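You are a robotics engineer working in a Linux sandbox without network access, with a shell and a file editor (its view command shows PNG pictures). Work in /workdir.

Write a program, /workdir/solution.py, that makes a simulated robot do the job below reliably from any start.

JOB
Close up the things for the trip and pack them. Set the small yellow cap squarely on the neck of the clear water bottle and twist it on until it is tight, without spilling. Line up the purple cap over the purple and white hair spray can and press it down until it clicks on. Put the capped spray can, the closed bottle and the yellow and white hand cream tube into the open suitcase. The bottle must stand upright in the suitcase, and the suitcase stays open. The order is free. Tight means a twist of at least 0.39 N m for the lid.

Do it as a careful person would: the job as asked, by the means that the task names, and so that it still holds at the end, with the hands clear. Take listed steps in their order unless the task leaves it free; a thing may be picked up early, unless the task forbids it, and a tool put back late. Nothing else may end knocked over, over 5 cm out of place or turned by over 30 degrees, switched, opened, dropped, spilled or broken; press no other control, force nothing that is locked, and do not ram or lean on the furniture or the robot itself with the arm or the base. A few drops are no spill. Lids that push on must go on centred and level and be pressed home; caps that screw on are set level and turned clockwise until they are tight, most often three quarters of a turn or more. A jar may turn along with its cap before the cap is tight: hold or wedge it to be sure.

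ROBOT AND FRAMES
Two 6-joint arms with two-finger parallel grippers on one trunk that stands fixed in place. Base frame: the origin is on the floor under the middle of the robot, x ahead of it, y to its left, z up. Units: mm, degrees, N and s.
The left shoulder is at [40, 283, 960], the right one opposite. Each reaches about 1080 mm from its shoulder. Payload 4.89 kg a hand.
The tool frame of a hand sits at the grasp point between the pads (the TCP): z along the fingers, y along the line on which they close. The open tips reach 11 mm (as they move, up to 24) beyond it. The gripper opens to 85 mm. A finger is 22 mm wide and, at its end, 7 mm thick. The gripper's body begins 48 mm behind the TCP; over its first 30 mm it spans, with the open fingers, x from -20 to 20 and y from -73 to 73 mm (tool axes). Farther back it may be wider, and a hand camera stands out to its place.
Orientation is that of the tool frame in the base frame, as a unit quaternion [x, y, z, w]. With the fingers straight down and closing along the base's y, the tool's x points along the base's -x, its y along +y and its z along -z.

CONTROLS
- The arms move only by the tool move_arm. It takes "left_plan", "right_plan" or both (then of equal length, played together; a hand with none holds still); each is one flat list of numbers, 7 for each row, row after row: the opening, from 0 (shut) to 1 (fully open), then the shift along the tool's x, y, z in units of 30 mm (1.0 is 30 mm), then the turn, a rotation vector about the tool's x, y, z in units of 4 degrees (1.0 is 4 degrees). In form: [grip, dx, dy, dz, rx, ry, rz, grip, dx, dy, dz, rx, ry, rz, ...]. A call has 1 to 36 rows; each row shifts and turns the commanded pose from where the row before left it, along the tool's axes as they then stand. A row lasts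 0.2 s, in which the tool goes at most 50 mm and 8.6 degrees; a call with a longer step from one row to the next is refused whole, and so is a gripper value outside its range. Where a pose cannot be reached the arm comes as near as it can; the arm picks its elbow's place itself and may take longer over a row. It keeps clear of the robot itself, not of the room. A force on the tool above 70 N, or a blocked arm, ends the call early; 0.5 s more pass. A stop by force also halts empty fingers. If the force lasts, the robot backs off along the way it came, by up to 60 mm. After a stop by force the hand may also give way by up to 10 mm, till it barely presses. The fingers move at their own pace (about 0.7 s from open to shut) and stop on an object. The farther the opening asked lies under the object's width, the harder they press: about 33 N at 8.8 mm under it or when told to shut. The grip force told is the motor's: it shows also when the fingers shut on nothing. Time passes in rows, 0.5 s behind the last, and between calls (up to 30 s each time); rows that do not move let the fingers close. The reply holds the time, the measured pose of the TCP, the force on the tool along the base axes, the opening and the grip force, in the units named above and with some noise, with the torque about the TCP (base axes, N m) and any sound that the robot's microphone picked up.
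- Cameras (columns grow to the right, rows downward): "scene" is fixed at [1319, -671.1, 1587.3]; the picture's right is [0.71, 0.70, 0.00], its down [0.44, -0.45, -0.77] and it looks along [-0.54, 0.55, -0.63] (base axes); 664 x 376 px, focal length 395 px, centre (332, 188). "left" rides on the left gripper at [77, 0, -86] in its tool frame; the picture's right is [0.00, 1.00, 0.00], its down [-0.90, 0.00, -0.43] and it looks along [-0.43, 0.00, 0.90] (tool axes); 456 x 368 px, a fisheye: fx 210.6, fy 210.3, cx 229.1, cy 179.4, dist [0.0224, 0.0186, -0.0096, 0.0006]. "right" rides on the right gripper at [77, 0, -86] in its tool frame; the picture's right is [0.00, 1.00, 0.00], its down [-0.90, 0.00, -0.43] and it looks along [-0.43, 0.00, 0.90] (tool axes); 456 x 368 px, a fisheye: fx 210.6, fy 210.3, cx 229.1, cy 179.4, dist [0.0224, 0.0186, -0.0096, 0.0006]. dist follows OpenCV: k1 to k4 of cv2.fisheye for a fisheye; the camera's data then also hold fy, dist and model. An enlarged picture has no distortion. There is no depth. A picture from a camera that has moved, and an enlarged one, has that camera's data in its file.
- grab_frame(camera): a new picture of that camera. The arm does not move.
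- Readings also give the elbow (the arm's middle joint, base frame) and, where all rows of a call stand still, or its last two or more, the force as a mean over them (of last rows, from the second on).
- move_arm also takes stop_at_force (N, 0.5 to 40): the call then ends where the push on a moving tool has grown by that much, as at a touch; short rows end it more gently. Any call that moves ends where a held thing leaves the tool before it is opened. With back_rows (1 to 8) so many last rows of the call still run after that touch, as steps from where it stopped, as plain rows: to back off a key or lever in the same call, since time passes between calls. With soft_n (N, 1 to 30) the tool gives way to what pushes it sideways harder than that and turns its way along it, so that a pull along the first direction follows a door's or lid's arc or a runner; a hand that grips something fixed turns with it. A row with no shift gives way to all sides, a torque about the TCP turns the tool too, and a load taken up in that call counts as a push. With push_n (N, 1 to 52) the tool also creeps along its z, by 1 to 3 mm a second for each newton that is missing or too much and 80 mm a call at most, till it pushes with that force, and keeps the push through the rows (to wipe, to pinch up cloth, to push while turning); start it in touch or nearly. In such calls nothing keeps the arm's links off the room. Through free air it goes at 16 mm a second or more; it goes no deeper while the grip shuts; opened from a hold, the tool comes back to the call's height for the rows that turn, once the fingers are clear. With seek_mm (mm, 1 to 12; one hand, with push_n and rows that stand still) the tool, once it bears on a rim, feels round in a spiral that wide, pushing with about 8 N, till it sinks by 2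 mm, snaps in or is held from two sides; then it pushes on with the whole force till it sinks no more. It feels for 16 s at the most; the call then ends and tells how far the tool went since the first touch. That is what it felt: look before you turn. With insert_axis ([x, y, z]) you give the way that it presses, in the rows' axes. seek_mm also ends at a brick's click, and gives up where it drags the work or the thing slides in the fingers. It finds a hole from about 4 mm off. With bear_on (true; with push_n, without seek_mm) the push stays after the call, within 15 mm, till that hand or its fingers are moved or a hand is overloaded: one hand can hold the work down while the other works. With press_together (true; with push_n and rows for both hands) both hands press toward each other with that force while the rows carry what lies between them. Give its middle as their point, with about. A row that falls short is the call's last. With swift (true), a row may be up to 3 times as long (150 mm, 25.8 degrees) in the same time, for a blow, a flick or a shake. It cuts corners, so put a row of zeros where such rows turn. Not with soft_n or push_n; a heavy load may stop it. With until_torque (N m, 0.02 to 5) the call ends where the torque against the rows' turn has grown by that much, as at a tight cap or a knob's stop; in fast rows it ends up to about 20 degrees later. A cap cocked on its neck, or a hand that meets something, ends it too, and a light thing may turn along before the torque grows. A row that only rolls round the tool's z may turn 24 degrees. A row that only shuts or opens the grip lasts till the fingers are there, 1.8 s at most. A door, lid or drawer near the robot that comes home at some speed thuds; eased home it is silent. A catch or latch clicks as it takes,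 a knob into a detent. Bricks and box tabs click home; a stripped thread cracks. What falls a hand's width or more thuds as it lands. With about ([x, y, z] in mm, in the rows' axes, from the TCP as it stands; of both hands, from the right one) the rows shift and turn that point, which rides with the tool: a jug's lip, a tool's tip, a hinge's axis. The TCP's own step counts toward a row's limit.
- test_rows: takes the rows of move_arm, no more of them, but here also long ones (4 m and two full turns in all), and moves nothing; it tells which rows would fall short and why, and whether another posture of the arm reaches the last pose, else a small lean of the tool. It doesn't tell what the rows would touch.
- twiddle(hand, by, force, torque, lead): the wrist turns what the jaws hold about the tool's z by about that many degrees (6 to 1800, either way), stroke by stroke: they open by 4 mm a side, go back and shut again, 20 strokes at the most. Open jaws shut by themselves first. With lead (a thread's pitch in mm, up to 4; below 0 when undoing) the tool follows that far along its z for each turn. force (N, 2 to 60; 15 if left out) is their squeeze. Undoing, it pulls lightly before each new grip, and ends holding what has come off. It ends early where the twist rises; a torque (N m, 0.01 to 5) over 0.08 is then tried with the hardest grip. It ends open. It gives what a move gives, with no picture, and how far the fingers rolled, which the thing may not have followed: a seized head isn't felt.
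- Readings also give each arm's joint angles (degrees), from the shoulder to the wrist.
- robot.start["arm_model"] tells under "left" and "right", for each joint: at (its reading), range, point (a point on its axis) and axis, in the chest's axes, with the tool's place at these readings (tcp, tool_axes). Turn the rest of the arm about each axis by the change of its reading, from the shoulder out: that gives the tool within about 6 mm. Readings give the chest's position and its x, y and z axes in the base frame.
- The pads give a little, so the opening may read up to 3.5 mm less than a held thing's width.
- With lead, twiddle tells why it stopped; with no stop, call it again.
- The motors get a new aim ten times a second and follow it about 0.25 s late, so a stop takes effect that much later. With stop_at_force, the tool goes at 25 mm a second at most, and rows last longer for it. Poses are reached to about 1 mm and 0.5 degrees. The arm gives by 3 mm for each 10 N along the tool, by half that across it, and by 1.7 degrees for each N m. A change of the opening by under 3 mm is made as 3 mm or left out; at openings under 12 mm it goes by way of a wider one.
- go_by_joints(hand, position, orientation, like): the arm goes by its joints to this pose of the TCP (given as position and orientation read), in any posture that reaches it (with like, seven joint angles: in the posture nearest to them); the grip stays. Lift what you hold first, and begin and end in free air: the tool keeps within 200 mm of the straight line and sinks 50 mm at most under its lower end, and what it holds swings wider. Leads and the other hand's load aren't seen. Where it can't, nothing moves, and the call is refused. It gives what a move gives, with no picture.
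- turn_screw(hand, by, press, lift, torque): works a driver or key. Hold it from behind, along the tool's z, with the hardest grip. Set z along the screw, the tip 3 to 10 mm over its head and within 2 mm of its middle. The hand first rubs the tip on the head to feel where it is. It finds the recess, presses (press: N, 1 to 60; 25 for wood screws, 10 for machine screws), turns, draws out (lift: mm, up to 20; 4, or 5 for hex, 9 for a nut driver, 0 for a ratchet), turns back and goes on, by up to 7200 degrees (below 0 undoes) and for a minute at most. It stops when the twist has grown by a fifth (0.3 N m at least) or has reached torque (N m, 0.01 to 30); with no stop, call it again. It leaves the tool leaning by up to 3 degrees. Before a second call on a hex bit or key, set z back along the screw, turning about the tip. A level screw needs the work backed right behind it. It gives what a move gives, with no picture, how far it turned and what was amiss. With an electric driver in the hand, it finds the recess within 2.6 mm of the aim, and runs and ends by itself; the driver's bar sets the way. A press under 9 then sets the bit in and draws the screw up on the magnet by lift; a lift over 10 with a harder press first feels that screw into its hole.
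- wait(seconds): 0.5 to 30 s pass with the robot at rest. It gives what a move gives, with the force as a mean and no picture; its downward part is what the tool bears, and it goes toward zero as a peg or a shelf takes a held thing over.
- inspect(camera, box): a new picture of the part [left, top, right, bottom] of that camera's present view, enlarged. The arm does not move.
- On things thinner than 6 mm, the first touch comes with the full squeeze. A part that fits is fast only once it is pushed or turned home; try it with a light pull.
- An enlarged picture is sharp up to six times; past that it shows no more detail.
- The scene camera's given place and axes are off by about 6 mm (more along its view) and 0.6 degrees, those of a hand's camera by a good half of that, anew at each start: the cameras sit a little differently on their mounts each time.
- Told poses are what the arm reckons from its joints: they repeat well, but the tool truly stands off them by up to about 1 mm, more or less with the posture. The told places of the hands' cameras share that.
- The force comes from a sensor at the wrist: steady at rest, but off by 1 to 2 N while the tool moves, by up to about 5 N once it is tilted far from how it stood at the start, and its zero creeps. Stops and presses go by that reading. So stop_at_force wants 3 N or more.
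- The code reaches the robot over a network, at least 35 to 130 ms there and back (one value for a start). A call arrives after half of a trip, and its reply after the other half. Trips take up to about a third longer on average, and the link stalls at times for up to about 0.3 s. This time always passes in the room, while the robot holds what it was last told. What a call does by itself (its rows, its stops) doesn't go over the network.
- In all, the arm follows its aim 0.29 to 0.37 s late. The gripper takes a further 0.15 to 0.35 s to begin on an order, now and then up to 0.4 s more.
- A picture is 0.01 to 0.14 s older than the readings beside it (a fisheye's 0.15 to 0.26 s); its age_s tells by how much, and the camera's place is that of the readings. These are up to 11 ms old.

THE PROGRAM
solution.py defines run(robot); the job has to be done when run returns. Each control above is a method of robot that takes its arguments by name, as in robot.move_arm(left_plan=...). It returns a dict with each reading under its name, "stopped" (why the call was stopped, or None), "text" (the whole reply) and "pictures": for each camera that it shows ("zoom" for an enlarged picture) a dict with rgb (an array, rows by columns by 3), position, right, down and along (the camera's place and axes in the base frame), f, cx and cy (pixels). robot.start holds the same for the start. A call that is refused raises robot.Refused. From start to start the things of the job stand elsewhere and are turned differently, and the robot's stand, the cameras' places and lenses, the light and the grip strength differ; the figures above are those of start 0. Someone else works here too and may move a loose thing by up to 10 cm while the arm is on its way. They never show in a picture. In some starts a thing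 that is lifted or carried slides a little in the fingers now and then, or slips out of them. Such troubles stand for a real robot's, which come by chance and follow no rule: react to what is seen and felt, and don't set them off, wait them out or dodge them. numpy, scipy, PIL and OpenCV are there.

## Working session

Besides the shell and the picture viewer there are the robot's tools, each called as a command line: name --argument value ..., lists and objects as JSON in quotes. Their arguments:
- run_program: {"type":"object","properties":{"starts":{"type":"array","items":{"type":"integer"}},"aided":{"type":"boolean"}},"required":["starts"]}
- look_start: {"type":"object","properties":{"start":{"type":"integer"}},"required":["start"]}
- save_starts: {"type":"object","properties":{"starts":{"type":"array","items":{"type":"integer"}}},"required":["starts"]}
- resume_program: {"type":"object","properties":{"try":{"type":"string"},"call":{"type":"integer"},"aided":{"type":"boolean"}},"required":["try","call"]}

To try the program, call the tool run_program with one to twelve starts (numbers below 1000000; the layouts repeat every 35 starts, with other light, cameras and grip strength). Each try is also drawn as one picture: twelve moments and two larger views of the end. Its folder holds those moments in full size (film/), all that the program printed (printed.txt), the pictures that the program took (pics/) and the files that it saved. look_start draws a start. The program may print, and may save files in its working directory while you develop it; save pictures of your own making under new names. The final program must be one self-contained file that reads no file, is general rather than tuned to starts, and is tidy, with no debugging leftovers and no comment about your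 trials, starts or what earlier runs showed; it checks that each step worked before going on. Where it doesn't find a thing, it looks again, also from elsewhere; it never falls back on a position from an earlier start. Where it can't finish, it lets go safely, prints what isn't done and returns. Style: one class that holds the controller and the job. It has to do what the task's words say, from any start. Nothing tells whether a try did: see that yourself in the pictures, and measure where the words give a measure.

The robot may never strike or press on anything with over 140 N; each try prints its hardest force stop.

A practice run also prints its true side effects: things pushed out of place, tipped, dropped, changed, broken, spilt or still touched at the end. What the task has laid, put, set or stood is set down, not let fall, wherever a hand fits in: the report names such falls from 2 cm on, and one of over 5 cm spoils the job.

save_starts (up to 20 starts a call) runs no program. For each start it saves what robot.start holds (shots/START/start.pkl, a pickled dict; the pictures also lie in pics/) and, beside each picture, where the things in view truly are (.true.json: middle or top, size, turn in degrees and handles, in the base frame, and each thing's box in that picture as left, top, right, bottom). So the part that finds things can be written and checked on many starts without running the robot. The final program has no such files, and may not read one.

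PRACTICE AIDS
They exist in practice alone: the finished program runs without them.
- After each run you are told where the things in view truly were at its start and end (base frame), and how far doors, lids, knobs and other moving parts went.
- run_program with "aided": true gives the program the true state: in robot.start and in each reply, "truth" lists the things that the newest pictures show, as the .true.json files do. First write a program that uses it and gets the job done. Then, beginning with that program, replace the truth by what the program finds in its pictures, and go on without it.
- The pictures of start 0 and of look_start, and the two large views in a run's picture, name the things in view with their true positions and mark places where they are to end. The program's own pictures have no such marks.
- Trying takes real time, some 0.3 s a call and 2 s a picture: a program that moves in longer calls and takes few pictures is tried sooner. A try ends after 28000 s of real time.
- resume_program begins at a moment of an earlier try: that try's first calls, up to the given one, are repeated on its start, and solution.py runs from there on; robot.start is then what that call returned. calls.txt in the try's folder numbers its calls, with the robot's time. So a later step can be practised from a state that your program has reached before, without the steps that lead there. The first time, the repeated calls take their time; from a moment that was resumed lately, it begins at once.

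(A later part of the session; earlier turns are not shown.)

```bash
cd /workdir && cat src/c_vision*
```

```text
    # ------------------------------------------------------------------ taking pictures

    def measure_camera(self, hand):
        """The hand camera's lens, with its place and axes in the tool frame."""
        picture = self.robot.start["pictures"][hand]
        position, rotation = self.measured(hand)
        axes = np.array([picture[name] for name in ("right", "down", "along")])
        return Record(lens=picture, position=rotation.inv().apply(picture["position"] - position),
                      axes=rotation.inv().apply(axes), shift=np.zeros(3))

    def project(self, view, points):
        """Pixel places (column, row) of points in a view."""
        x, y, z = np.moveaxis((points - view.position) @ view.axes.T, -1, 0)
        lens = view.lens
        if lens.get("model") == "fisheye":
            aside = np.hypot(x, y) + 1e-9
            angle = np.arctan2(aside, z)
            scale = angle * np.polyval([*lens["dist"][::-1], 1.0], angle ** 2) / aside
        else:
            scale = 1.0 / np.maximum(z, 1.0)
        return np.stack([lens["cx"] + lens["f"] * x * scale, lens["cy"] + lens.get("fy", lens["f"]) * y * scale], -1)

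    def snap(self, hand, points=None):
        """A list with this hand's view, whole or enlarged round the points; empty if it is washed out."""
        camera = self.cameras[hand]
        position, rotation = self.measured(hand)
        if points is None:
            picture = self.robot.grab_frame(camera=hand)["pictures"][hand]
        else:
            pixels = self.project(camera, rotation.inv().apply(points - position))
            size = np.array(camera.lens["rgb"].shape[1::-1])
            low = np.clip(pixels.min(0), (30, 0), size - (70, 40))
            high = np.clip(pixels.max(0), low + 40, size - (30, 0))
            picture = self.robot.inspect(camera=hand, box=[int(edge) for edge in (*low, *high)])["pictures"]["zoom"]
        if np.median(picture["rgb"].min(-1)) > 235:
            return []
        view = self.as_view(picture)
        view.hand, view.rotation = hand, rotation
        view.position += rotation.apply(camera.shift)
        return [view]

    def as_view(self, picture):
        """A picture with its pixels as hue, saturation and lightness, and as tones for finding edges."""
        rgb = cv2.GaussianBlur(picture["rgb"].astype(np.float32), (0, 0), 0.6) + 6
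        red, blue = np.log(rgb[..., 0] / rgb[..., 1]), np.log(rgb[..., 2] / rgb[..., 1])
        light = rgb.max(-1)
        return Record(lens=picture, position=np.array(picture["position"], float), maps={},
                      axes=np.array([picture[name] for name in ("right", "down", "along")]),
                      hue=np.degrees(np.arctan2(blue, red)), saturation=np.hypot(red, blue),
                      light=light / np.percentile(light, 85), tones=np.dstack([red, blue, 0.5 * np.log(light)]))

    def surroundings(self, thing, spare, low=0.0):
        """Points that enclose the thing from this height up, with so much to spare."""
        ends = thing.foot + np.outer([low, self.length(thing)], thing.axis)
        return (ends[:, None] + (self.radius(thing) + spare) * np.r_[np.eye(3), -np.eye(3)]).reshape(-1, 3)

    def look_round(self, high=False):
        """Views of the whole table from both hands, at rest or raised over its middle."""
        views = []
        for hand in sorted(SIDE, key=lambda hand: self.pose[hand][2]):
            self.rest(hand)
        for hand in SIDE:
            self.go_to(hand, self.lookout(hand) if high else self.rest_pose(hand))
            for span in ((-480, 60), (0, 520)):
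                views += self.snap(hand, grid((570, 950), span, (TABLE, TABLE + 130)))
            views += self.snap(hand)
            self.rest(hand)
        return views

    def look_down_on(self, point):
        """Views of a point and what lies round it, from as steeply above as each hand can come."""
        views = []
        for hand in SIDE:
            ways = grid(self.facing(hand, point) + np.arange(-100, 101, 25), (0, 15, 30, 45, 60))
            poses = backed_off(np.column_stack([np.tile(point, (len(ways), 1)), ways]), 330)
            poses = poses[self.clearance(hand, poses, self.gape(hand)) > 25]
            if len(poses):
                self.travel(hand, poses[poses[:, 4].argmin()])
                views += self.snap(hand, point + 170 * level(np.arange(0, 360, 45))) + self.snap(hand)
                self.rest(hand)
        return views

    # ------------------------------------------------------------------ matching looks to pictures

    def colour_map(self, view, colours, blur):
        """How much each pixel has one of these colours (with none, its tones), blurred by so many pixels."""
        if not colours and (colours, blur) not in view.maps:
            view.maps[colours, blur] = cv2.GaussianBlur(view.tones, (0, 0), blur)
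        if (colours, blur) not in view.maps:
            total = np.zeros_like(view.hue)
            for colour in colours.split():
                hue, tolerance, least, most = COLOURS[colour]
                total += (ramp(tolerance - np.abs(wrap(view.hue - hue)), 12)
                          * ramp(view.saturation - least, 0.5 * abs(least)) * ramp(most - view.saturation, 0.5 * most)
                          * ramp(view.light - (0.5 if colour == "white" else 0.15), 0.15))
            view.maps[colours, blur] = cv2.GaussianBlur(np.minimum(total, 1), (0, 0), blur)
        return view.maps[colours, blur]

    def sample(self, view, colours, points, grain):
        """How much the view has these colours at points (rows of them), seen with a blur of grain mm."""
        distance = np.linalg.norm(points[:, 0].mean(0) - view.position)
        blur = 1.3 ** round(np.log(max(0.6 * grain * view.lens["f"] / distance, 0.5)) / np.log(1.3))
        pixels = np.float32(self.project(view, points))
        return cv2.remap(self.colour_map(view, colours, blur), pixels, None, cv2.INTER_LINEAR)

    def parts(self, look):
        """The parts of a look as (colours, weight, centres, half sizes) of their cross-sections."""
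        if look in FIXTURES:
            rods = [(colours, np.insert(ends, 1, 0, 1), radius) for colours, *ends, radius in FIXTURES[look]]
            return [(colours, 1, ends + 0.7 * radius * unit(ends - ends[::-1]), np.full((2, 3), radius))
                    for colours, ends, radius in rods]
        return [(colours, weight, np.outer([cut[0] for cut in cuts], UP), np.array([[*cut[1:], 0] for cut in cuts]))
                for colours, weight, *cuts in LOOKS[look]]

    def outline(self, centres, halves, eyes, count):
        """Points round a part's outline as each eye sees it, and their normals."""
        axis, radius = unit(centres[-1] - centres[0]), halves[:, :2].mean()
        heights = (centres - centres[0]) @ axis
        corners = np.cumsum([0, 2.5 * radius, heights[-1], 2.5 * radius, heights[-1]])
        steps = (np.arange(count) + 0.5) / count * corners[-1]
        height = np.interp(steps, corners, [0, 0, heights[-1], heights[-1], 0])
        side = np.interp(steps, corners, [-1, 1, 1, -1, -1])
        half = np.column_stack([np.interp(height, heights, sizes) for sizes in halves.T])

        way = (eyes - centres[0])[:, None]
        above = way @ axis - height
        ahead = way - (way @ axis)[..., None] * axis
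        distance = np.linalg.norm(ahead, axis=-1)
        graze = np.arccos(np.minimum(radius / distance, 1))
        angle = np.where((above > 0) == (height > 0), np.pi - side * (np.pi - graze), side * graze)[..., None]
        outward = np.cos(angle) * unit(ahead) + np.sin(angle) * np.cross(axis, unit(ahead))
        lean = (np.abs(side) < 1) * np.sign(above) * (radius - distance * np.cos(angle[..., 0]))
        normals = unit(np.abs(above)[..., None] * outward + lean[..., None] * axis)
        return centres[0] + np.outer(height, axis) + half * unit(half * outward), normals

    def frames(self, places, lying=None):
        """Origins and axes for places (x, y, yaw, scale); lying is a fallen thing's half length and radius."""
        origins = np.column_stack([places[:, :2], np.full(len(places), TABLE)])
        if self.case:
            origins[:, 2] += CASE.floor * self.over_case(origins)
        ahead, aside = level(places[:, 2]), level(places[:, 2] + 90.0)
        axes = [ahead, aside, np.broadcast_to(UP, ahead.shape)]
        if lying:
            origins, axes = origins - lying[0] * ahead + lying[1] * UP, np.roll(axes, -1, 0)
        return origins[:, None], np.stack(axes, 1)

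    def in_the_open(self, view, points):
        """Which points are not hidden behind the wall of the suitcase that they are in."""
        if not self.case:
            return np.ones(points.shape[:-1], bool)
        way = view.position - points
        share = np.clip((TABLE + CASE.rim - points[..., 2:]) / np.maximum(way[..., 2:], 1), 0, 1)
        return ~self.over_case(points) | self.over_case(points + share * way)

    def match(self, views, look, lying, grain, count, edges, places):
        """For each place, how much more a look's colours show inside its outline than just outside.

        edges is the weight of any sharp change across the outline, whatever the colours.
        """
        origins, axes = self.frames(places, lying)
        parts = self.parts(look)
        total, seen = np.zeros(len(places)), np.zeros(len(places))
        for view, (colours, weight, centres, halves) in product(views, parts):
            middle = centres.mean(0)
            pixels = self.project(view, origins[:, 0] + middle @ axes)
            shown = np.flatnonzero(((pixels > 0) & (pixels < view.hue.shape[::-1])).all(1))
            if not len(shown):
                continue
            origin, frame = origins[shown], axes[shown]
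            eyes = ((view.position - origin) @ frame.transpose(0, 2, 1))[:, 0]
            points, normals = self.outline(centres, halves, eyes, count)
            points = middle + (points - middle) * places[shown, 3:, None]
            spots = origin + np.concatenate([points + side * grain * normals for side in (-0.6, 0.6)], 1) @ frame
            inside, outside = np.split(self.sample(view, colours, spots, grain), 2, 1)
            found = (1 - edges) * (inside - outside)
            if edges:
                inside, outside = np.split(self.sample(view, "", spots, grain), 2, 1)
                step = np.linalg.norm(inside - outside, axis=-1)
                found += edges * step / (step + 0.2)
            weights = weight / count * self.in_the_open(view, spots[:, :count])
            total[shown] += (weights * found).sum(1)
            seen[shown] += weights.sum(1)
        return total / np.maximum(seen, len(views) * sum(part[1] for part in parts) / 2)

    def case_patches(self, spacing):
        """Patches of the suitcase that have a colour or must lack it: (colours, weight, points, normal)."""
        def patch(origin, first, second, firsts, seconds):
            spots = grid(firsts, seconds)
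            return origin + spots[:, :1] * first + spots[:, 1:] * second

        def span(half, middle=0.0):
            return middle + np.linspace(-half, half, 2 + int(2 * half / spacing))

        x, y = np.eye(3)[:2]
        (deep, wide), rim, long = CASE.outer, CASE.rim, CASE.lid_length / 2
        outward, _, upward = self.lid_axes()
        lid = CASE.hinge * x + rim * UP + long * upward
        patches = []
        for middle, along, half, normal in ((rim * UP, x, deep, UP), (lid, upward, long, -outward)):
            for weight, margin in ((1, -18), (-1, 6)):
                edge = np.r_[patch(middle, along, y, span(half + margin), (-wide - margin, wide + margin)),
                             patch(middle, along, y, (-half - margin, half + margin), span(wide + margin))]
                patches.append(("mauve", weight, edge, normal))
            patches.append(("mauve", 0.5, patch(middle, along, y, span(half / 2), span(wide / 2)), normal))
        for weight, sideways in ((1, (0,)), (-1, (-30, 30))):
            straps = [side * CASE.strap + way for side in (-1, 1) for way in sideways]
            patches.append(("brown", weight, patch(lid + CASE.lid_depth * outward, upward, y, span(long - 20), straps),
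                            outward))
        for normal, along, far, half in ((-x, y, deep, wide), (y, x, wide, deep), (-y, x, wide, deep)):
            middle = far * normal + rim / 2 * UP
            for weight, inset in ((0.7, 0), (-0.7, 28)):
                trim = np.r_[patch(middle, along, UP, span(half - 40), [rim / 2 - 6 - inset]),
                             patch(middle, along, UP, (12 + inset - half, half - 12 - inset), (-30, 0, 30))]
                patches.append(("brown", weight, trim, normal))
        return patches

    def match_case(self, views, grain, places):
        """For each place of the suitcase, how well its lining, straps and trim show."""
        origins, axes = self.frames(places)
        total = np.zeros(len(places))
        for view in views:
            eye = ((view.position - origins) @ axes.transpose(0, 2, 1))[:, 0]
            for colours, weight, points, normal in self.case_patches(9 * grain):
                facing = unit(eye - points.mean(0)) @ normal
                shown = np.flatnonzero(facing > 0.1)
                if len(shown):
                    found = self.sample(view, colours, origins[shown] + np.float32(points) @ axes[shown], grain)
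                    total[shown] += weight * np.minimum(2 * facing[shown], 1) * found.mean(1)
        return total / len(views)

    def climb(self, score, seeds, step, rounds):
        """The place near one of the seeds with the best score, and that score."""
        offsets = np.unique(grid(*[(-1, 0, 1)] * len(step)) * step, axis=0)
        for _ in range(rounds):
            trials = seeds[:, None] + offsets
            scores = score(trials.reshape(-1, len(step))).reshape(len(seeds), -1)
            order = np.argsort(-scores.max(1))[:(2 * len(seeds) + 2) // 3]
            seeds, offsets = trials[order, scores.argmax(1)[order]], 0.65 * offsets
        return seeds[0], scores.max()

    def peaks(self, score, places, count):
        """The best places, no two of them alike."""
        scores = np.concatenate([score(chunk) for chunk in np.array_split(places, 1 + len(places) // 4000)])
        chosen = []
        while len(chosen) < count and np.isfinite(scores.max()):
            chosen.append(places[scores.argmax()])
            apart = places - chosen[-1]
            scores[(np.hypot(apart[:, 0], apart[:, 1]) < 30) & (np.abs(wrap(apart[:, 2])) < 25)] = -np.inf
        return np.array(chosen)

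    def locate(self, views, look, spots, grain, lying=None, known=None, scaling=0.0):
        """The place near one of the spots where a look fits best, and how well; a known place is favoured."""
        match = partial(self.match, views, look, lying)
        yaws = np.arange(0, 360, 30) if lying or look in FIXTURES else (0, 60, 120) if look == "tube" else (0,)
        step = np.array([0.8 * grain, 0.8 * grain, 15 * (len(yaws) > 1), scaling])
        places = np.column_stack([np.repeat(spots[:, :2], len(yaws), 0), grid(range(len(spots)), yaws, [1])[:, 1:]])
        seeds = [*self.peaks(partial(match, grain, 16, 0), places, 5)] + ([] if known is None else [known])
        fits = [self.climb(partial(match, grain / 2, 40, 0.4), seed[None], step, 5) for seed in seeds]
        place, score = max(fits, key=lambda fit: fit[1] + (
            0 if known is None else 0.08 * (np.linalg.norm(fit[0][:2] - known[:2]) < MOVED)))
        pixel = max(np.linalg.norm(view.position - (*place[:2], TABLE)) / view.lens["f"] for view in views)
        return self.climb(partial(match, np.clip(pixel, 0.8, 3), 100, 0.6), place[None], step / 4, 7)[0], score

    # ------------------------------------------------------------------ finding things

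    def around(self, point, span, spacing):
        steps = np.arange(-span, span + 1, spacing)
        return point * (1, 1, 0) + grid(steps, steps, [TABLE])

    def whole_table(self, spacing):
        return grid(np.arange(480.0, 1280, spacing), np.arange(-760.0, 700, spacing), [TABLE])

    def look_of(self, name):
        return ("closed " if name in self.covered else "") + name

    def find(self, views, thing, spots, grain, upright):
        """The thing as it fits the views best on one of the spots, with the score of that fit."""
        lying = None if upright else (self.length(thing) / 2, SHAPES[thing.name][0][2])
        spots = spots[self.gap_to_room(spots + 12 * UP, thing.name) > self.radius(thing) - 12]
        known = None
        if thing.foot is not None and self.upright(thing) == upright:
            known = np.array([*self.middle(thing)[:2], thing.yaw, 1.0])
        place, score = self.locate(views, self.look_of(thing.name), spots, grain, lying, known)
        origins, axes = self.frames(place[None], lying)
        return Record(name=thing.name, foot=origins[0, 0], axis=axes[0, 2], yaw=place[2], score=score)

    def track(self, views, thing):
        """Follow a thing that is still about where it was; tells how far off that was, else None."""
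        found = self.find(views, thing, self.around(self.middle(thing), 108, 12), 8, self.upright(thing))
        moved = np.linalg.norm(found.foot - thing.foot)
        if found.score < FAINT or moved > MOVED:
            return None
        vars(thing).update(vars(found))
        return moved

    def search(self, views, thing):
        """Seek a thing all over the table, standing or fallen; tells whether it was found."""
        found = self.find(views, thing, self.whole_table(14), 9, True)
        if found.score < PLAIN and thing.foot is not None or found.score < FAINT:
            fallen = self.find(views, thing, self.whole_table(20), 12, False)
            found = fallen if fallen.score > found.score + 0.03 else found
        if found.score >= FAINT:
            vars(thing).update(vars(found))
        return found.score >= FAINT

    def sight(self, hand, thing):
        """Look at a thing from close by and correct its place; tells by how much."""
        views = self.snap(hand, self.surroundings(thing, 22))
        moved = self.track(views, thing) if views else 0.0
        if moved is None:
            raise RuntimeError(f"the {thing.name} is not where it was")
        return moved

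    def sight_top(self, hand, body):
        """Where the neck of the bottle or the can is, seen past the cap in the hand."""
        views = self.snap(hand, self.surroundings(body, 8, self.length(body) - 25))
        if not views:
            return body.foot
        place, score = self.locate(views, "top of " + body.name, self.around(body.foot, 12, 3), 2.5)
        if score < PLAIN:
            raise RuntimeError(f"the top of the {body.name} is not where it was")
        return np.array([*place[:2], body.foot[2]])

    def calibrate(self, hand, cover):
        """Find how far the camera sits off its told place, from two opposite looks down on a cap."""
        poses = self.plan_opposite_looks(hand, cover)
        if poses is None:
            return False
        height = TABLE + self.parts(cover.name)[0][2].mean(0)[2]
        turns, seen = [], []
        for pose in poses:
            self.go_to(hand, pose)
            views = self.snap(hand, self.surroundings(cover, 22))
            if not views:
                return False
            place, score = self.locate(views, cover.name, self.around(cover.foot, 28, 4), 3, scaling=0.04)
            if score < PLAIN:
                return False
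            eye = views[0].position
            seen.append(eye + ((*place[:2], height) - eye) / place[3] - height * UP)
            turns.append(np.column_stack([-views[0].rotation.as_matrix(), np.eye(3)[:, :2]]))
        solved = np.linalg.lstsq(np.concatenate(turns), np.concatenate(seen), rcond=None)[0]
        if np.linalg.norm(solved[:2]) > 12 or np.linalg.norm(solved[3:] - cover.foot[:2]) > MOVED:
            return False
        self.cameras[hand].shift += solved[:3]
        cover.foot = np.array([*solved[3:], TABLE])
        return True

    def find_case(self, views):
        if self.case:
            place = np.array([*self.case.centre[:2], self.case.yaw])
        else:
            wide = [view for view in views if "model" in view.lens]
            places = grid(np.arange(750.0, 1300, 25), np.arange(-550.0, 551, 25), np.arange(-180.0, 180, 10))
            seeds = self.peaks(partial(self.match_case, wide, 18), places, 30)
            place, _ = self.climb(partial(self.match_case, wide, 10), seeds, (14, 14, 4), 6)
        place, score = self.climb(partial(self.match_case, views, 5), place[None], (6, 6, 1.5), 7)
        if score < FAINT:
            raise RuntimeError("cannot see the suitcase")
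        self.case = Record(centre=np.array([*place[:2], TABLE]), yaw=place[2])

    def note_surroundings(self, views):
        """Note what else stands about, and where the table is bare."""
        spots = self.whole_table(28)
        spots = spots[~self.over_case(spots, 30)]
        self.rods = []
        for name, rods in FIXTURES.items():
            place, score = self.locate(views, name, spots[self.gap_to_room(spots + 30 * UP) > 30], 14)
            origins, axes = self.frames(place[None])
            if score >= FAINT:
                self.rods += [(*(origins[0] + np.insert(ends, 1, 0, 1) @ axes[0]), radius) for _, *ends, radius in rods]
        spots = spots[(spots[:, 0] < 980) & (np.abs(spots[:, 1]) < 560)]
        rings = spots[:, None] + np.r_[[[0, 0, 0]], 55 * level(np.arange(0, 360, 45))]
        wood = np.percentile([self.sample(view, "wood", rings, 14) for view in views], 80, axis=0)
        self.bare_table = spots[wood.min(1) > 0.5]

    def survey(self):
        """Find everything, the most telling things first, then calibrate both cameras."""
        views = self.look_round() + self.look_round(high=True)
        self.find_case(views)
        self.seek(views, [thing for thing in self.missing() if thing.name in ("cap", "tube", "bottle")])
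        self.note_surroundings(views)
        self.seek(views, self.missing())
        for hand, names in (("left", ("cap", "lid")), ("right", ("lid", "cap"))):
            any(self.calibrate(hand, self.things[name]) for name in names if name in self.things)
            self.rest(hand)
        for view in views:
            view.position += view.rotation.apply(self.cameras[view.hand].shift)
        self.find_case(views)
        for thing in self.things.values():
            self.track(views, thing)

    def missing(self):
        used = [COVERS[name] for name in self.covered]
        return [Record(name=name, foot=None) for name in SHAPES if name not in self.things and name not in used]

    def seek(self, views, lost):
        """Find lost things again, if need be with further looks from elsewhere."""
        for thing in lost:
            self.things.pop(thing.name, None)
        for thing in lost:
            places = [] if thing.foot is None else [self.middle(thing)]
            places += [self.case.centre, (700, -250, TABLE), (700, 250, TABLE)]
            if self.search(views, thing) or any(
                    self.search(self.look_down_on(np.array(place)) or views, thing) for place in places):
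                self.things[thing.name] = thing
            else:
                print(f"cannot find the {thing.name}")

    def review(self):
        """Make sure where the things are, but for those that were seen safe in the suitcase."""
        views = self.look_round()
        lost = [thing for name, thing in self.things.items()
                if name not in self.stowed and self.track(views, thing) is None]
        lost += self.missing()
        if lost:
            self.seek(views + self.look_round(high=True), lost)
```

```bash
cd /workdir && sed -n 1,260p src/d_skills*
```

```text
    # ------------------------------------------------------------------ choosing grasps

    def grasps(self, thing):
        if self.upright(thing):
            ways = GRASPS[self.look_of(thing.name)]
        else:
            ways = LYING_GRASPS[thing.name]
        return [Record(name=thing.name, height=height, depth=depth, width=width, tilt=tilt,
                       opening=min(OPEN, max(width + 30, 56)))
                for height, depth, width, tilts in ways for tilt in tilts]

    def as_load(self, grasp):
        """The held thing as balls in the tool frame."""
        lean = np.radians(grasp.tilt)
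        axis = np.array([-np.sin(lean), 0, -np.cos(lean)])
        balls = [(*((0, 0, grasp.depth) + (height - grasp.height) * axis), 1.1 * radius)
                 for low, high, radius in SHAPES[grasp.name]
                 for height in np.arange(low + min(radius, high - low) / 2, high, 0.8 * radius)]
        return Record(name=grasp.name, grasp=grasp, balls=np.array(balls))

    def grasp_poses(self, hand, grasp, feet, headings, axis=UP):
        """Poses that hold a thing with its foot at these places, one for each foot and heading."""
        feet, headings = np.atleast_2d(feet), np.atleast_1d(headings).astype(float)
        pinch = np.repeat(feet + grasp.height * axis, len(headings), axis=0)
        headings = self.unwound(hand, pinch, np.tile(headings, len(feet)))
        pitch = np.degrees(np.arctan2(level(headings) @ axis, axis[2]))
        poses = np.column_stack([pinch, headings, wrap(grasp.tilt - pitch)])
        return backed_off(poses, grasp.depth)

    def pick_headings(self, thing):
        if not self.upright(thing):
            return bearing(thing.axis) + np.array([0.0, 180.0])
        if thing.name == "tube":
            return thing.yaw + np.array([0.0, 180.0, -14.0, 14.0, 166.0, 194.0])
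        return np.arange(-180.0, 180.0, 12.0)

    def ranked(self, hand, poses, gaps, least, liking=0.0):
        """The poses with enough room, the roomiest and least twisted first."""
        merit = np.minimum(gaps, 35) - 0.04 * np.abs(poses[:, 3] - self.facing(hand, poses)) + liking
        order = np.argsort(-merit)
        return poses[order[gaps[order] >= least]]

    def pick_poses(self, hand, thing, grasp, least, other=None):
        poses = self.grasp_poses(hand, grasp, thing.foot, self.pick_headings(thing), thing.axis)
        gaps = [self.clearance(hand, backed_off(poses, back), grasp.opening, None, thing.name, other)
                for back in (0, BACK_OFF / 2, BACK_OFF)]
        gaps.append(self.clearance(hand, shifted(poses, 30 * UP), grasp.width, None, thing.name, other))
        askew = np.abs(wrap(2 * (poses[:, 3] - thing.yaw))) / 6 if thing.name == "tube" else 0.0
        gaps = np.where(np.abs(poses[:, 4]) <= 75, np.min(gaps, 0), -1)
        return self.ranked(hand, poses, gaps, least, -askew)

    def place_poses(self, hand, grasp, spots, least, rise=30.0):
        poses = self.grasp_poses(hand, grasp, spots, np.arange(-180.0, 180.0, 12.0))
        for height in (0, rise):
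            poses = poses[self.posture(hand, shifted(poses, height * UP), grasp.width)[1] >= least]
        if not len(poses):
            return poses
        load, let_go = self.as_load(grasp), Record(name=grasp.name, balls=np.zeros((0, 4)))
        gaps = np.full(len(poses), np.inf)
        for height, back, held in ((0, 0, load), (0, BACK_OFF, let_go), (0, BACK_OFF / 2, let_go),
                                   (rise / 2, 0, load), (rise, 0, load)):
            gaps = np.minimum(gaps, self.clearance(hand, shifted(backed_off(poses, back), height * UP),
                                                   grasp.opening, held))
            poses, gaps = poses[gaps >= least], gaps[gaps >= least]
            if not len(poses):
                return poses
        berth = self.case.centre[1] + BERTHS.get(grasp.name, 0)
        return self.ranked(hand, poses, gaps, least, -0.1 * np.abs(poses[:, 1] - berth))

    def foot_at(self, grasp, pose):
        """Where the foot of a thing held upright in this way is."""
        return backed_off(pose, -grasp.depth)[:3] - grasp.height * UP

    def case_spots(self, thing):
        half = CASE.inner - self.radius(thing) - 26
        spots = grid(np.linspace(-half[0], half[0], 9), np.linspace(-half[1], half[1], 11), [CASE.floor])
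        return self.case.centre + spots @ self.case_axes()

    def table_spots(self, thing):
        """Bare places on the table with room for the thing, the nearest first."""
        gaps = np.min([self.gap_to_room(self.bare_table + height * UP, thing.name) for height in (10, 90)], 0)
        spots = self.bare_table[gaps > self.radius(thing) + 35]
        return spots[np.argsort(np.linalg.norm(spots - thing.foot, axis=1))]

    def supposing(self, thing, foot, yaw, test):
        """What test answers with the thing standing there."""
        self.things[thing.name] = Record(name=thing.name, foot=foot, axis=UP, yaw=yaw)
        try:
            return test(self.things[thing.name])
        finally:
            self.things[thing.name] = thing

    def joined(self, hand, grasp, picks, places):
        """A plan from one of the best pick poses to one of the best place poses, or None."""
        for pick, place in zip(list(picks[:1]) * 2 + list(picks[1:3]), places[::max(1, len(places) // 12)]):
            way = self.route(hand, shifted(pick, 30 * UP), shifted(place, 30 * UP), grasp.width, self.as_load(grasp))
            if way is not None:
                return Record(hand=hand, grasp=grasp, pick=pick, place=place, way=way)
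        return None

    def plan_packing(self, thing):
        """One hand's way to take the thing into the suitcase, or None."""
        for least in (24, 16, self.margin):
            for grasp in self.grasps(thing):
                for hand in ("right", "left"):
                    key = (thing.name, hand, grasp.height, grasp.tilt, least)
                    if key in self.berths and not len(self.berths[key]):
                        continue
                    picks = self.pick_poses(hand, thing, grasp, least)
                    if len(picks) and key not in self.berths:
                        self.berths[key] = self.place_poses(hand, grasp, self.case_spots(thing), least, CASE.rim + 30)
                    plan = len(picks) and self.joined(hand, grasp, picks, self.berths[key])
                    if plan:
                        return plan
        return None

    def plan_shift(self, thing, wanted):
        """A way to stand the thing on a place of the table that wanted accepts, or None."""
        sliding = thing.name == "bottle" and thing.name not in self.covered and self.upright(thing)
        spots = self.table_spots(thing)
        verdicts = {}
        for least in (20, self.margin):
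            ways = [(hand, grasp, self.pick_poses(hand, thing, grasp, least))
                    for grasp in self.grasps(thing) for hand in SIDE]
            ways = [way for way in ways if len(way[2])][:5]
            for index, spot in enumerate(spots):
                for hand, grasp, picks in ways:
                    if verdicts.get((index, 0)) is False and thing.name != "tube":
                        break
                    for place in self.place_poses(hand, grasp, spot, least)[:4]:
                        key = (index, round(place[3]) % 180 if thing.name == "tube" else 0)
                        if key not in verdicts:
                            verdicts[key] = bool(self.supposing(thing, spot, place[3], wanted))
                        if not verdicts[key]:
                            continue
                        plan = (self.slid if sliding else self.joined)(hand, grasp, picks, [place])
                        if plan:
                            return plan
        return None

    def slid(self, hand, grasp, picks, places):
        """Like joined, but straight and just over the table, so that the open bottle cannot fall."""
        for pick in picks[:6]:
            poses = shifted(self.between(pick, places[0]), 4 * UP)
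            gaps = self.clearance(hand, poses, grasp.width, self.as_load(grasp))
            if gaps.min() >= min(self.margin, gaps[0] - 1):
                return Record(hand=hand, grasp=grasp, pick=pick, place=places[0], sliding=True)
        return None

    # ------------------------------------------------------------------ taking and setting down

    def close_in(self, hand, thing, grasp, pose):
        """Bring the open jaws round the thing, looking at it once more on the way."""
        self.set_jaws(hand, grasp.opening)
        yaw, near = thing.yaw, backed_off(pose)
        high = shifted(near, max(TABLE + self.length(thing) + 130 - near[2], 60) * UP)
        if self.clearance(hand, self.between(high, near), grasp.opening).min() >= self.margin:
            self.travel(hand, high)
            self.sight(hand, thing)
        self.travel(hand, near)
        self.sight(hand, thing)
        heading = pose[3] + wrap(2 * (thing.yaw - yaw)) / 2
        pose = self.grasp_poses(hand, grasp, thing.foot, heading, thing.axis)[0]
        if self.clearance(hand, self.between(backed_off(pose), pose), grasp.opening, None, thing.name).min() < 3:
            raise RuntimeError(f"no room to take the {thing.name}")
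        self.move(hand, [backed_off(pose, BACK_OFF - 10), pose], pace=16)

    def clasp(self, hand, grasp):
        width = self.set_jaws(hand, 0)
        if not max(grasp.width - 9, 1.5) < width < grasp.width + 9:
            raise RuntimeError(f"the jaws missed the {grasp.name}")
        self.load[hand] = self.as_load(grasp)
        self.load[hand].origin = self.pose[hand]

    def holds(self, hand):
        return self.reading[hand + "_gripper_width"] > max(self.load[hand].grasp.width - 14, 1.0)

    def check_hold(self, hand):
        if not self.holds(hand):
            raise RuntimeError(f"the {self.load[hand].grasp.name} slipped out")

    def let_go(self, hand):
        """Open the jaws and draw them off the thing."""
        grasp, self.load[hand] = self.load[hand].grasp, None
        self.set_jaws(hand, grasp.opening)
        self.move(hand, backed_off(self.pose[hand]), pace=18)

    def carry_out(self, plan):
        hand, grasp, thing = plan.hand, plan.grasp, self.things[plan.grasp.name]
        self.close_in(hand, thing, grasp, plan.pick)
        self.clasp(hand, grasp)
        rise = 4 if hasattr(plan, "sliding") else 30
        self.move(hand, shifted(self.pose[hand], rise * UP), pace=8)
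        self.check_hold(hand)
        if hasattr(plan, "sliding"):
            self.move(hand, shifted(plan.place, rise * UP), pace=10)
        else:
            self.travel(hand, shifted(plan.place, rise * UP), plan.way)
        self.check_hold(hand)
        if not self.lower(hand, rise + 15).stopped:
            raise RuntimeError(f"found nothing to stand the {thing.name} on")
        thing.foot, thing.axis, thing.yaw = self.foot_at(grasp, plan.place), UP, plan.place[3]
        self.let_go(hand)
        self.sight(hand, thing)
        if self.over_case(thing.foot) and thing.name != "bottle":
            self.stowed.add(thing.name)

    # ------------------------------------------------------------------ putting caps on

    def plan_opposite_looks(self, hand, cover):
        """Two poses over a cap, half a turn apart with a free sweep between them, or None."""
        for rise, first in product((BACK_OFF, 130, 180, 240), (90, 60, 120, 30, 150, 0)):
            pose = self.grasp_poses(hand, self.grasps(cover)[0], cover.foot + rise * UP,
                                    self.facing(hand, cover.foot) + first)[0]
            poses = self.between(pose, pose - (0, 0, 0, 180, 0))
            if self.clearance(hand, poses, self.gape(hand)).min() >= self.margin + 10:
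                return poses[[0, -1]]
        return None

    def plan_fetch(self, hand, cover):
        """How to take a cap from straight above, or None."""
        if not self.upright(cover):
            return None
        grasp = self.grasps(cover)[0]
        poses = self.pick_poses(hand, cover, grasp, self.margin + 2)
        return Record(hand=hand, grasp=grasp, pose=poses[0]) if len(poses) else None

    def fetch(self, cover, plan):
        """Take a cap centred in the jaws; tells how far its lower edge lies under the TCP."""
        hand, grasp = plan.hand, plan.grasp
        self.close_in(hand, cover, grasp, plan.pose)
        self.settle(hand, self.pose[hand])
        self.clasp(hand, grasp)
        overhang = self.measured(hand)[0][2] - cover.foot[2]
        self.move(hand, shifted(self.pose[hand], 45 * UP), pace=12)
        self.check_hold(hand)
        return overhang

    def plan_approach(self, hand, body, cover, seat, top, other=None, sweep=0.0):
        """How to come down on the body with the cap in hand, after a look past the cap; or None.

        seat and top are the heights of the cap's edge when home and of the body's highest part;
        sweep is the turn about the tool that must be free once the cap is down.
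        """
        grasp = self.grasps(Record(name=cover, axis=UP))[0]
        load = self.as_load(grasp)
        turns = [sweep / 2] if sweep else [0, 30, -30, 60, -60, 90, -90, 130, -130]
        for pose in self.grasp_poses(hand, grasp, body.foot + seat * UP, self.facing(hand, body.foot) + np.array(turns)):
            look = shifted(pose, (top - seat + 45) * UP + 28 * level(pose[3]))
            last = pose - (0, 0, 0, sweep, 0)
            poses = np.r_[self.between(look, pose), self.between(pose, last), backed_off(np.array([pose, last]))]
            if self.clearance(hand, poses, grasp.opening, load, body.name, other).min() >= self.margin + 2:
                return Record(hand=hand, look=look, sweep=sweep)
        return None

    def line_up(self, body, plan, height):
        """Bring the held cap exactly over the body, with the TCP at this height."""
        self.travel(plan.hand, plan.look)
        self.check_hold(plan.hand)
        body.foot = self.sight_top(plan.hand, body)
```

```bash
cd /workdir && sed -n 261,500p src/d_skills*; cat dev/log.py dev/logrun.py
```

```text
        self.move(plan.hand, [*body.foot[:2], height + 15, *plan.look[3:]], pace=15)
        self.settle(plan.hand, np.array([*body.foot[:2], height, *plan.look[3:]]))
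        self.check_hold(plan.hand)

    def plan_screwing(self, bottle):
        """A hold for the left hand that leaves the right one room to turn the lid, or None."""
        if not self.upright(bottle):
            return None
        for sweep in (320, 200):
            if not self.plan_approach("right", bottle, "lid", LID_ON_THREAD, NECK_TOP, None, sweep):
                continue
            for grasp in self.grasps(bottle):
                for pose in self.pick_poses("left", bottle, grasp, self.margin + 4)[:4]:
                    approach = self.plan_approach("right", bottle, "lid", LID_ON_THREAD, NECK_TOP,
                                                  (pose, grasp.width), sweep)
                    if approach:
                        return Record(grasp=grasp, hold=pose, approach=approach)
        return None

    def twist(self):
        """The twist with which the right hand turns clockwise."""
        return self.reading["right_ft_torque"][2]

    def regrip(self, heading):
        """Let go of the lid, turn back to this heading and take it anew."""
        pose = self.pose["right"].copy()
        pose[3:] = heading, 0.0
        self.set_jaws("right", 46)
        self.settle("right", pose)
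        if self.set_jaws("right", 0) < 26:
            raise RuntimeError("lost the lid on the bottle")

    def screw_down(self, sweep):
        """Turn the lid clockwise, stroke by stroke, until it is tight; tells the twist reached."""
        zero, turned, first = self.twist(), 0.0, self.pose["right"][3]
        for _ in range(7):
            rows = [[0, 0, 0, 0, 0, 8]] * int(min(sweep - 32, 288) // 8)
            stopped = self.send("right", rows, push_n=10, until_torque=0.25).stopped
            if stopped and "torque" not in stopped:
                raise RuntimeError(f"the right arm stopped: {stopped}")
            stroke = first - self.pose["right"][3]
            if stopped and turned + stroke < 120:   # the lid is cocked: turn it back to let it settle
                self.move("right", [*self.pose["right"][:3], first + 15, 0])
                continue
            turned += stroke
            twists = [0.0]
            while stopped and max(twists) < TIGHT + 0.1 and len(twists) < 9:
                self.send("right", [[0, 0, 0, 0, 0, 2.5], [0] * 6, [0] * 6])
                twists.append(self.twist() - zero)
            if max(twists) >= TIGHT:
                return max(twists)
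            self.regrip(first)
        raise RuntimeError("the lid does not get tight")

    def seat_lid(self, overhang):
        """Lower the lid on the neck, and feel for the thread if it lands on the rim."""
        def above_thread():
            return self.pose["right"][2] - overhang - TABLE - LID_ON_THREAD

        self.lower("right", 20, force=5)
        for _ in range(2):
            if above_thread() > 2.5:
                self.send("right", [[0] * 6] * 2, push_n=10, seek_mm=5)
        if abs(above_thread()) > 2.5:
            raise RuntimeError("the lid does not sit on the neck")

    def leave_on(self, hand, body):
        """Note that the cap in this hand now belongs to the body."""
        del self.things[self.load[hand].name]
        self.load[hand].origin = None
        self.covered.add(body.name)

    def close_bottle(self, plan, fetch):
        bottle = self.things["bottle"]
        overhang = self.fetch(self.things["lid"], fetch)
        self.travel("right", shifted(plan.approach.look, 40 * UP))
        self.close_in("left", bottle, plan.grasp, plan.hold)
        self.clasp("left", plan.grasp)
        self.load["left"] = Record(name=None, grasp=plan.grasp, balls=np.zeros((0, 4)), origin=None)
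        self.line_up(bottle, plan.approach, TABLE + NECK_TOP + overhang + 6)
        self.seat_lid(overhang)
        self.leave_on("right", bottle)
        print(f"the lid is tight with a twist of {self.screw_down(plan.approach.sweep):.2f} N m")
        self.closed.add("bottle")
        self.let_go("right")
        self.rest("right")
        self.let_go("left")

    def plan_capping(self, hand, can):
        return self.upright(can) and self.plan_approach(hand, can, "cap", CAP_SEATED, BUTTON_TOP)

    def cap_can(self, approach, fetch):
        can, hand = self.things["can"], fetch.hand
        overhang = self.fetch(self.things["cap"], fetch)
        self.line_up(can, approach, TABLE + BUTTON_TOP + overhang + 5)
        heard = self.lower(hand, BUTTON_TOP - CAP_SEATED + 12, force=5, pace=3).text
        if self.pose[hand][2] - overhang - TABLE > CAP_SEATED + 7:
            raise RuntimeError("the cap does not go over the can")
        self.leave_on(hand, can)
        self.let_go(hand)
        if "snap" in heard:
            self.closed.add("can")
        else:
            self.press_home(approach)

    def press_home(self, approach):
        """Press on the cap with the finger tips, ever harder, until it clicks on."""
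        can, hand = self.things["can"], approach.hand
        self.travel(hand, approach.look)
        self.sight(hand, can)
        self.set_jaws(hand, 14)
        over = np.array([*can.foot[:2], TABLE + self.length(can) + tip_reach(14) + 10, *approach.look[3:]])
        self.move(hand, [shifted(over, 25 * UP), over], pace=16)
        heard = self.lower(hand, 16).text
        for force in (20, 32, 48):
            if "snap" not in heard:
                heard += self.send(hand, [[0] * 6] * 6, push_n=force).text
        if "snap" in heard:
            self.closed.add("can")
        self.move(hand, shifted(self.pose[hand], 50 * UP), pace=18)
        if "can" not in self.closed:
            raise RuntimeError("the cap did not click")

    # ------------------------------------------------------------------ the job

    def packed(self, name):
        thing = self.things.get(name)
        return thing and self.over_case(self.middle(thing)) and (name != "bottle" or self.upright(thing))

    def open_steps(self):
        """What can be done next: its wording, how it is done, and the planner for each thing it needs."""
        steps = [Record(wording=f"pack the {name}", action=self.carry_out, needs={name: self.plan_packing})
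                 for name in ("bottle", "can", "tube")
                 if (name == "tube" or name in self.closed) and not self.packed(name)]
        for hand in SIDE:
            needs = {"can": partial(self.plan_capping, hand)}
            if "can" not in self.covered:
                steps.append(Record(wording="put the cap on the can", action=self.cap_can,
                                    needs={**needs, "cap": partial(self.plan_fetch, hand)}))
            elif "can" not in self.closed:
                steps.append(Record(wording="press the cap home", action=self.press_home, needs=needs))
        if "bottle" not in self.covered:
            steps.append(Record(wording="screw the lid on the bottle", action=self.close_bottle,
                                needs={"bottle": self.plan_screwing, "lid": partial(self.plan_fetch, "right")}))
        return [step for step in steps if all(name in self.things for name in step.needs)]

    def choose(self, steps):
        """The first step that can be begun, else a move that makes one possible: (wording, action)."""
        self.berths = {}
        for step in steps:
            plans = {name: planner(self.things[name]) for name, planner in step.needs.items()}
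            step.unmet = [name for name, plan in plans.items() if not plan]
            if not step.unmet:
                return step.wording, partial(step.action, *plans.values())
        steps = sorted(steps, key=lambda step: len(step.unmet))
        for step in steps:
            for name in step.unmet:
                kept = [other for other in step.needs if other not in step.unmet]
                plan = self.plan_shift(self.things[name], lambda _: all(
                    step.needs[needed](self.things[needed]) for needed in [name] + kept))
                if plan:
                    return f"move the {name} to a better place", partial(self.carry_out, plan)
        for step in steps:
            stuck = self.things[step.unmet[0]]
            for thing in self.neighbours(stuck):
                plan = self.plan_shift(thing, lambda there: np.linalg.norm(there.foot - stuck.foot) > 200)
                if plan:
                    return f"move the {thing.name} out of the way", partial(self.carry_out, plan)
        self.margin = max(self.margin - 3, 4)
        raise RuntimeError("found no way to go on")

    def neighbours(self, thing):
        """The other things of the job that stand close to this one, the nearest first."""
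        apart = {name: np.linalg.norm(other.foot - thing.foot) for name, other in self.things.items()
                 if name != thing.name and not self.packed(name)}
        return [self.things[name] for name in sorted(apart, key=apart.get) if apart[name] < 190]

    def recover(self):
        """Put back what the hands still hold, and bring them to rest."""
        for hand in ("right", "left"):
            for action in (self.put_back, self.draw_off, self.rest):
                try:
                    action(hand)
                except (RuntimeError, self.robot.Refused) as trouble:
                    print(f"trouble in clearing the {hand} hand: {trouble}")

    def put_back(self, hand):
        load = self.load[hand]
        if load and load.origin is not None and self.holds(hand):
            try:
                self.move(hand, shifted(self.pose[hand], 25 * UP), pace=8)
                self.travel(hand, shifted(load.origin, 25 * UP))
            finally:
                if self.holds(hand):
                    self.lower(hand, self.pose[hand][2] - TABLE)

    def draw_off(self, hand):
        load = self.load[hand]
        if load and load.origin is not None and not self.holds(hand):
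            self.things[load.name].foot = np.array([*self.pose[hand][:2], TABLE])
        if load:
            self.let_go(hand)
        elif self.clearance(hand, self.pose[hand], OPEN)[0] < self.margin:
            self.set_jaws(hand, max(self.opening[hand], 60))
            self.move(hand, backed_off(self.pose[hand], 50), pace=18)

    def run(self):
        failures = Counter()
        for _ in range(32):
            wording = "look over the table"
            try:
                (self.review if self.things else self.survey)()
                steps = [step for step in self.open_steps() if failures[step.wording] < 5]
                if not steps:
                    break
                wording = "plan the next step"
                wording, action = self.choose(sorted(steps, key=lambda step: failures[step.wording]))
                print("next:", wording)
                action()
            except (RuntimeError, self.robot.Refused) as trouble:
                print(f"could not {wording}: {trouble}")
                self.recover()
                failures[wording] += 1
                if max(failures["look over the table"], failures["plan the next step"]) > 3:
                    break
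        self.recover()
        undone = [f"close the {name}" for name in ("bottle", "can") if name not in self.closed]
        undone += [f"pack the {name}" for name in ("bottle", "can", "tube") if not self.packed(name)]
        print("not done: " + ", ".join(undone) if undone else "the job is done")


def run(robot):
    Packer(robot).run()


# ======================= development logging
import pickle, time, builtins, copy
LOG=open('log.txt','w')
def print(*a):
    builtins.print(*a);builtins.print(*a,file=LOG,flush=True)
def log(*a):
    builtins.print(*a,file=LOG,flush=True)
class Spy:
    def __init__(s,robot):
        s.robot=robot;s.start=robot.start;s.Refused=robot.Refused;s.truth={};s.n=0;s.last=robot.start;s.note(robot.start)
    def note(s,r):
        s.fresh=set()
        for t in r.get('truth',[]) or []:
            k={'water bottle':'bottle','hair spray can':'can','hand cream tube':'tube'}.get(t['name'],t['name'])
            if k=='lid' and max(t['size'])>40:k='cap'
            if k=='weekend case' and 'top' not in t:continue
            old=s.truth.get(k)
            if old and 'centre' in t and 'centre' in old and (np.abs(np.subtract(old['centre'],t['centre'])).max()>2 or abs(old.get('tilt',0)-t.get('tilt',0))>2):
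                log('      TRUTH',k,t['centre'],'yaw',t.get('yaw'),'tilt',t.get('tilt'))
            s.truth[k]=t;s.fresh.add(k)
    def __getattr__(s,name):
        f=getattr(s.robot,name)
        def call(**k):
            r=f(**k);s.n+=1
            if 'time' in r:s.last=r
            if name=='move_arm':
                h='left' if 'left_plan' in k else 'right'
                ex=[l[:150] for l in r['text'].split('\n') if not l.startswith(('time','left_','right_','chest','right joints','left joints','head pan'))]
                ex=['touch' if 'as much as was asked' in l else l.replace('; the commanded pose is now the measured one','') for l in ex]
                o={a:b for a,b in k.items() if 'plan' not in a}
                log(f"    #{s.n} {r['time']} {h[0]} n={len(k[h+'_plan'])//7} {o or ''} p={r[h+'_position']} F={r[h+'_contact_force']} Tz={r[h+'_ft_torque'][2]} w={r[h+'_gripper_width']} g={r[h+'_grip_force']} q7={r[h+'_joint angles'][6]} {ex or ''}")
            else: log(f"    #{s.n} {name} {k}")
            s.note(r)
            return r
        return call
DATA=[]
class Logged(Packer):
    def snap(s,h,points=None):
        V=super().snap(h,points)
        for v in V:
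            q=dict(v.lens);q['rgb']=cv2.imencode('.png',v.lens['rgb'])[1]
            DATA.append(dict(n=s.robot.n,hand=h,pic=q,position=v.position.copy(),truth=copy.deepcopy(s.robot.truth),tool=(s.reading[h+'_position'],s.reading[h+'_orientation']),covered=set(s.covered),case=s.case,things=copy.deepcopy(s.things)))
        return V
    def err(s,n,xy):
        t=s.robot.truth.get(n)
        return '' if not t else f"err={np.round(np.subtract(xy[:2],t['centre'][:2]),1)} tilt={t['tilt']}"+(f" yaw={t['yaw']}" if n=='tube' else '')
    def find(s,views,thing,spots,grain,upright):
        f=super().find(views,thing,spots,grain,upright)
        log(f"  find {f.name} v{len(views)} {'' if upright else 'LYING '}s={f.score:.2f} at {np.round(s.middle(f))} yaw {f.yaw:.0f} moved {-1 if thing.foot is None else np.linalg.norm(f.foot-thing.foot):.1f}",s.err(f.name,s.middle(f)))
        return f
    def locate(s,views,look,*a,**k):
        p,sc=super().locate(views,look,*a,**k)
        if look in FIXTURES or look.startswith('top') or k: log(f"  locate {look} s={sc:.2f} {np.round(p,2)}",s.err(look.split()[-1],p))
        return p,sc
    def find_case(s,views):
        super().find_case(views);log('  case',np.round(s.case.centre,1),round(s.case.yaw,1),'bare',len(s.bare_table),'shift',[np.round(s.cameras[h].shift,1) for h in SIDE])
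    def choose(s,steps):
        t=time.time();r=super().choose(steps);log(f'  planned in {time.time()-t:.1f}s');return r
    def carry_out(s,p):
        log('  plan',p.hand,p.grasp.height,p.grasp.tilt,np.round(p.pick),np.round(p.place));super().carry_out(p)
def run(robot):
    try: Logged(Spy(robot)).run()
    finally: pickle.dump(DATA,open('data.pkl','wb'))
```

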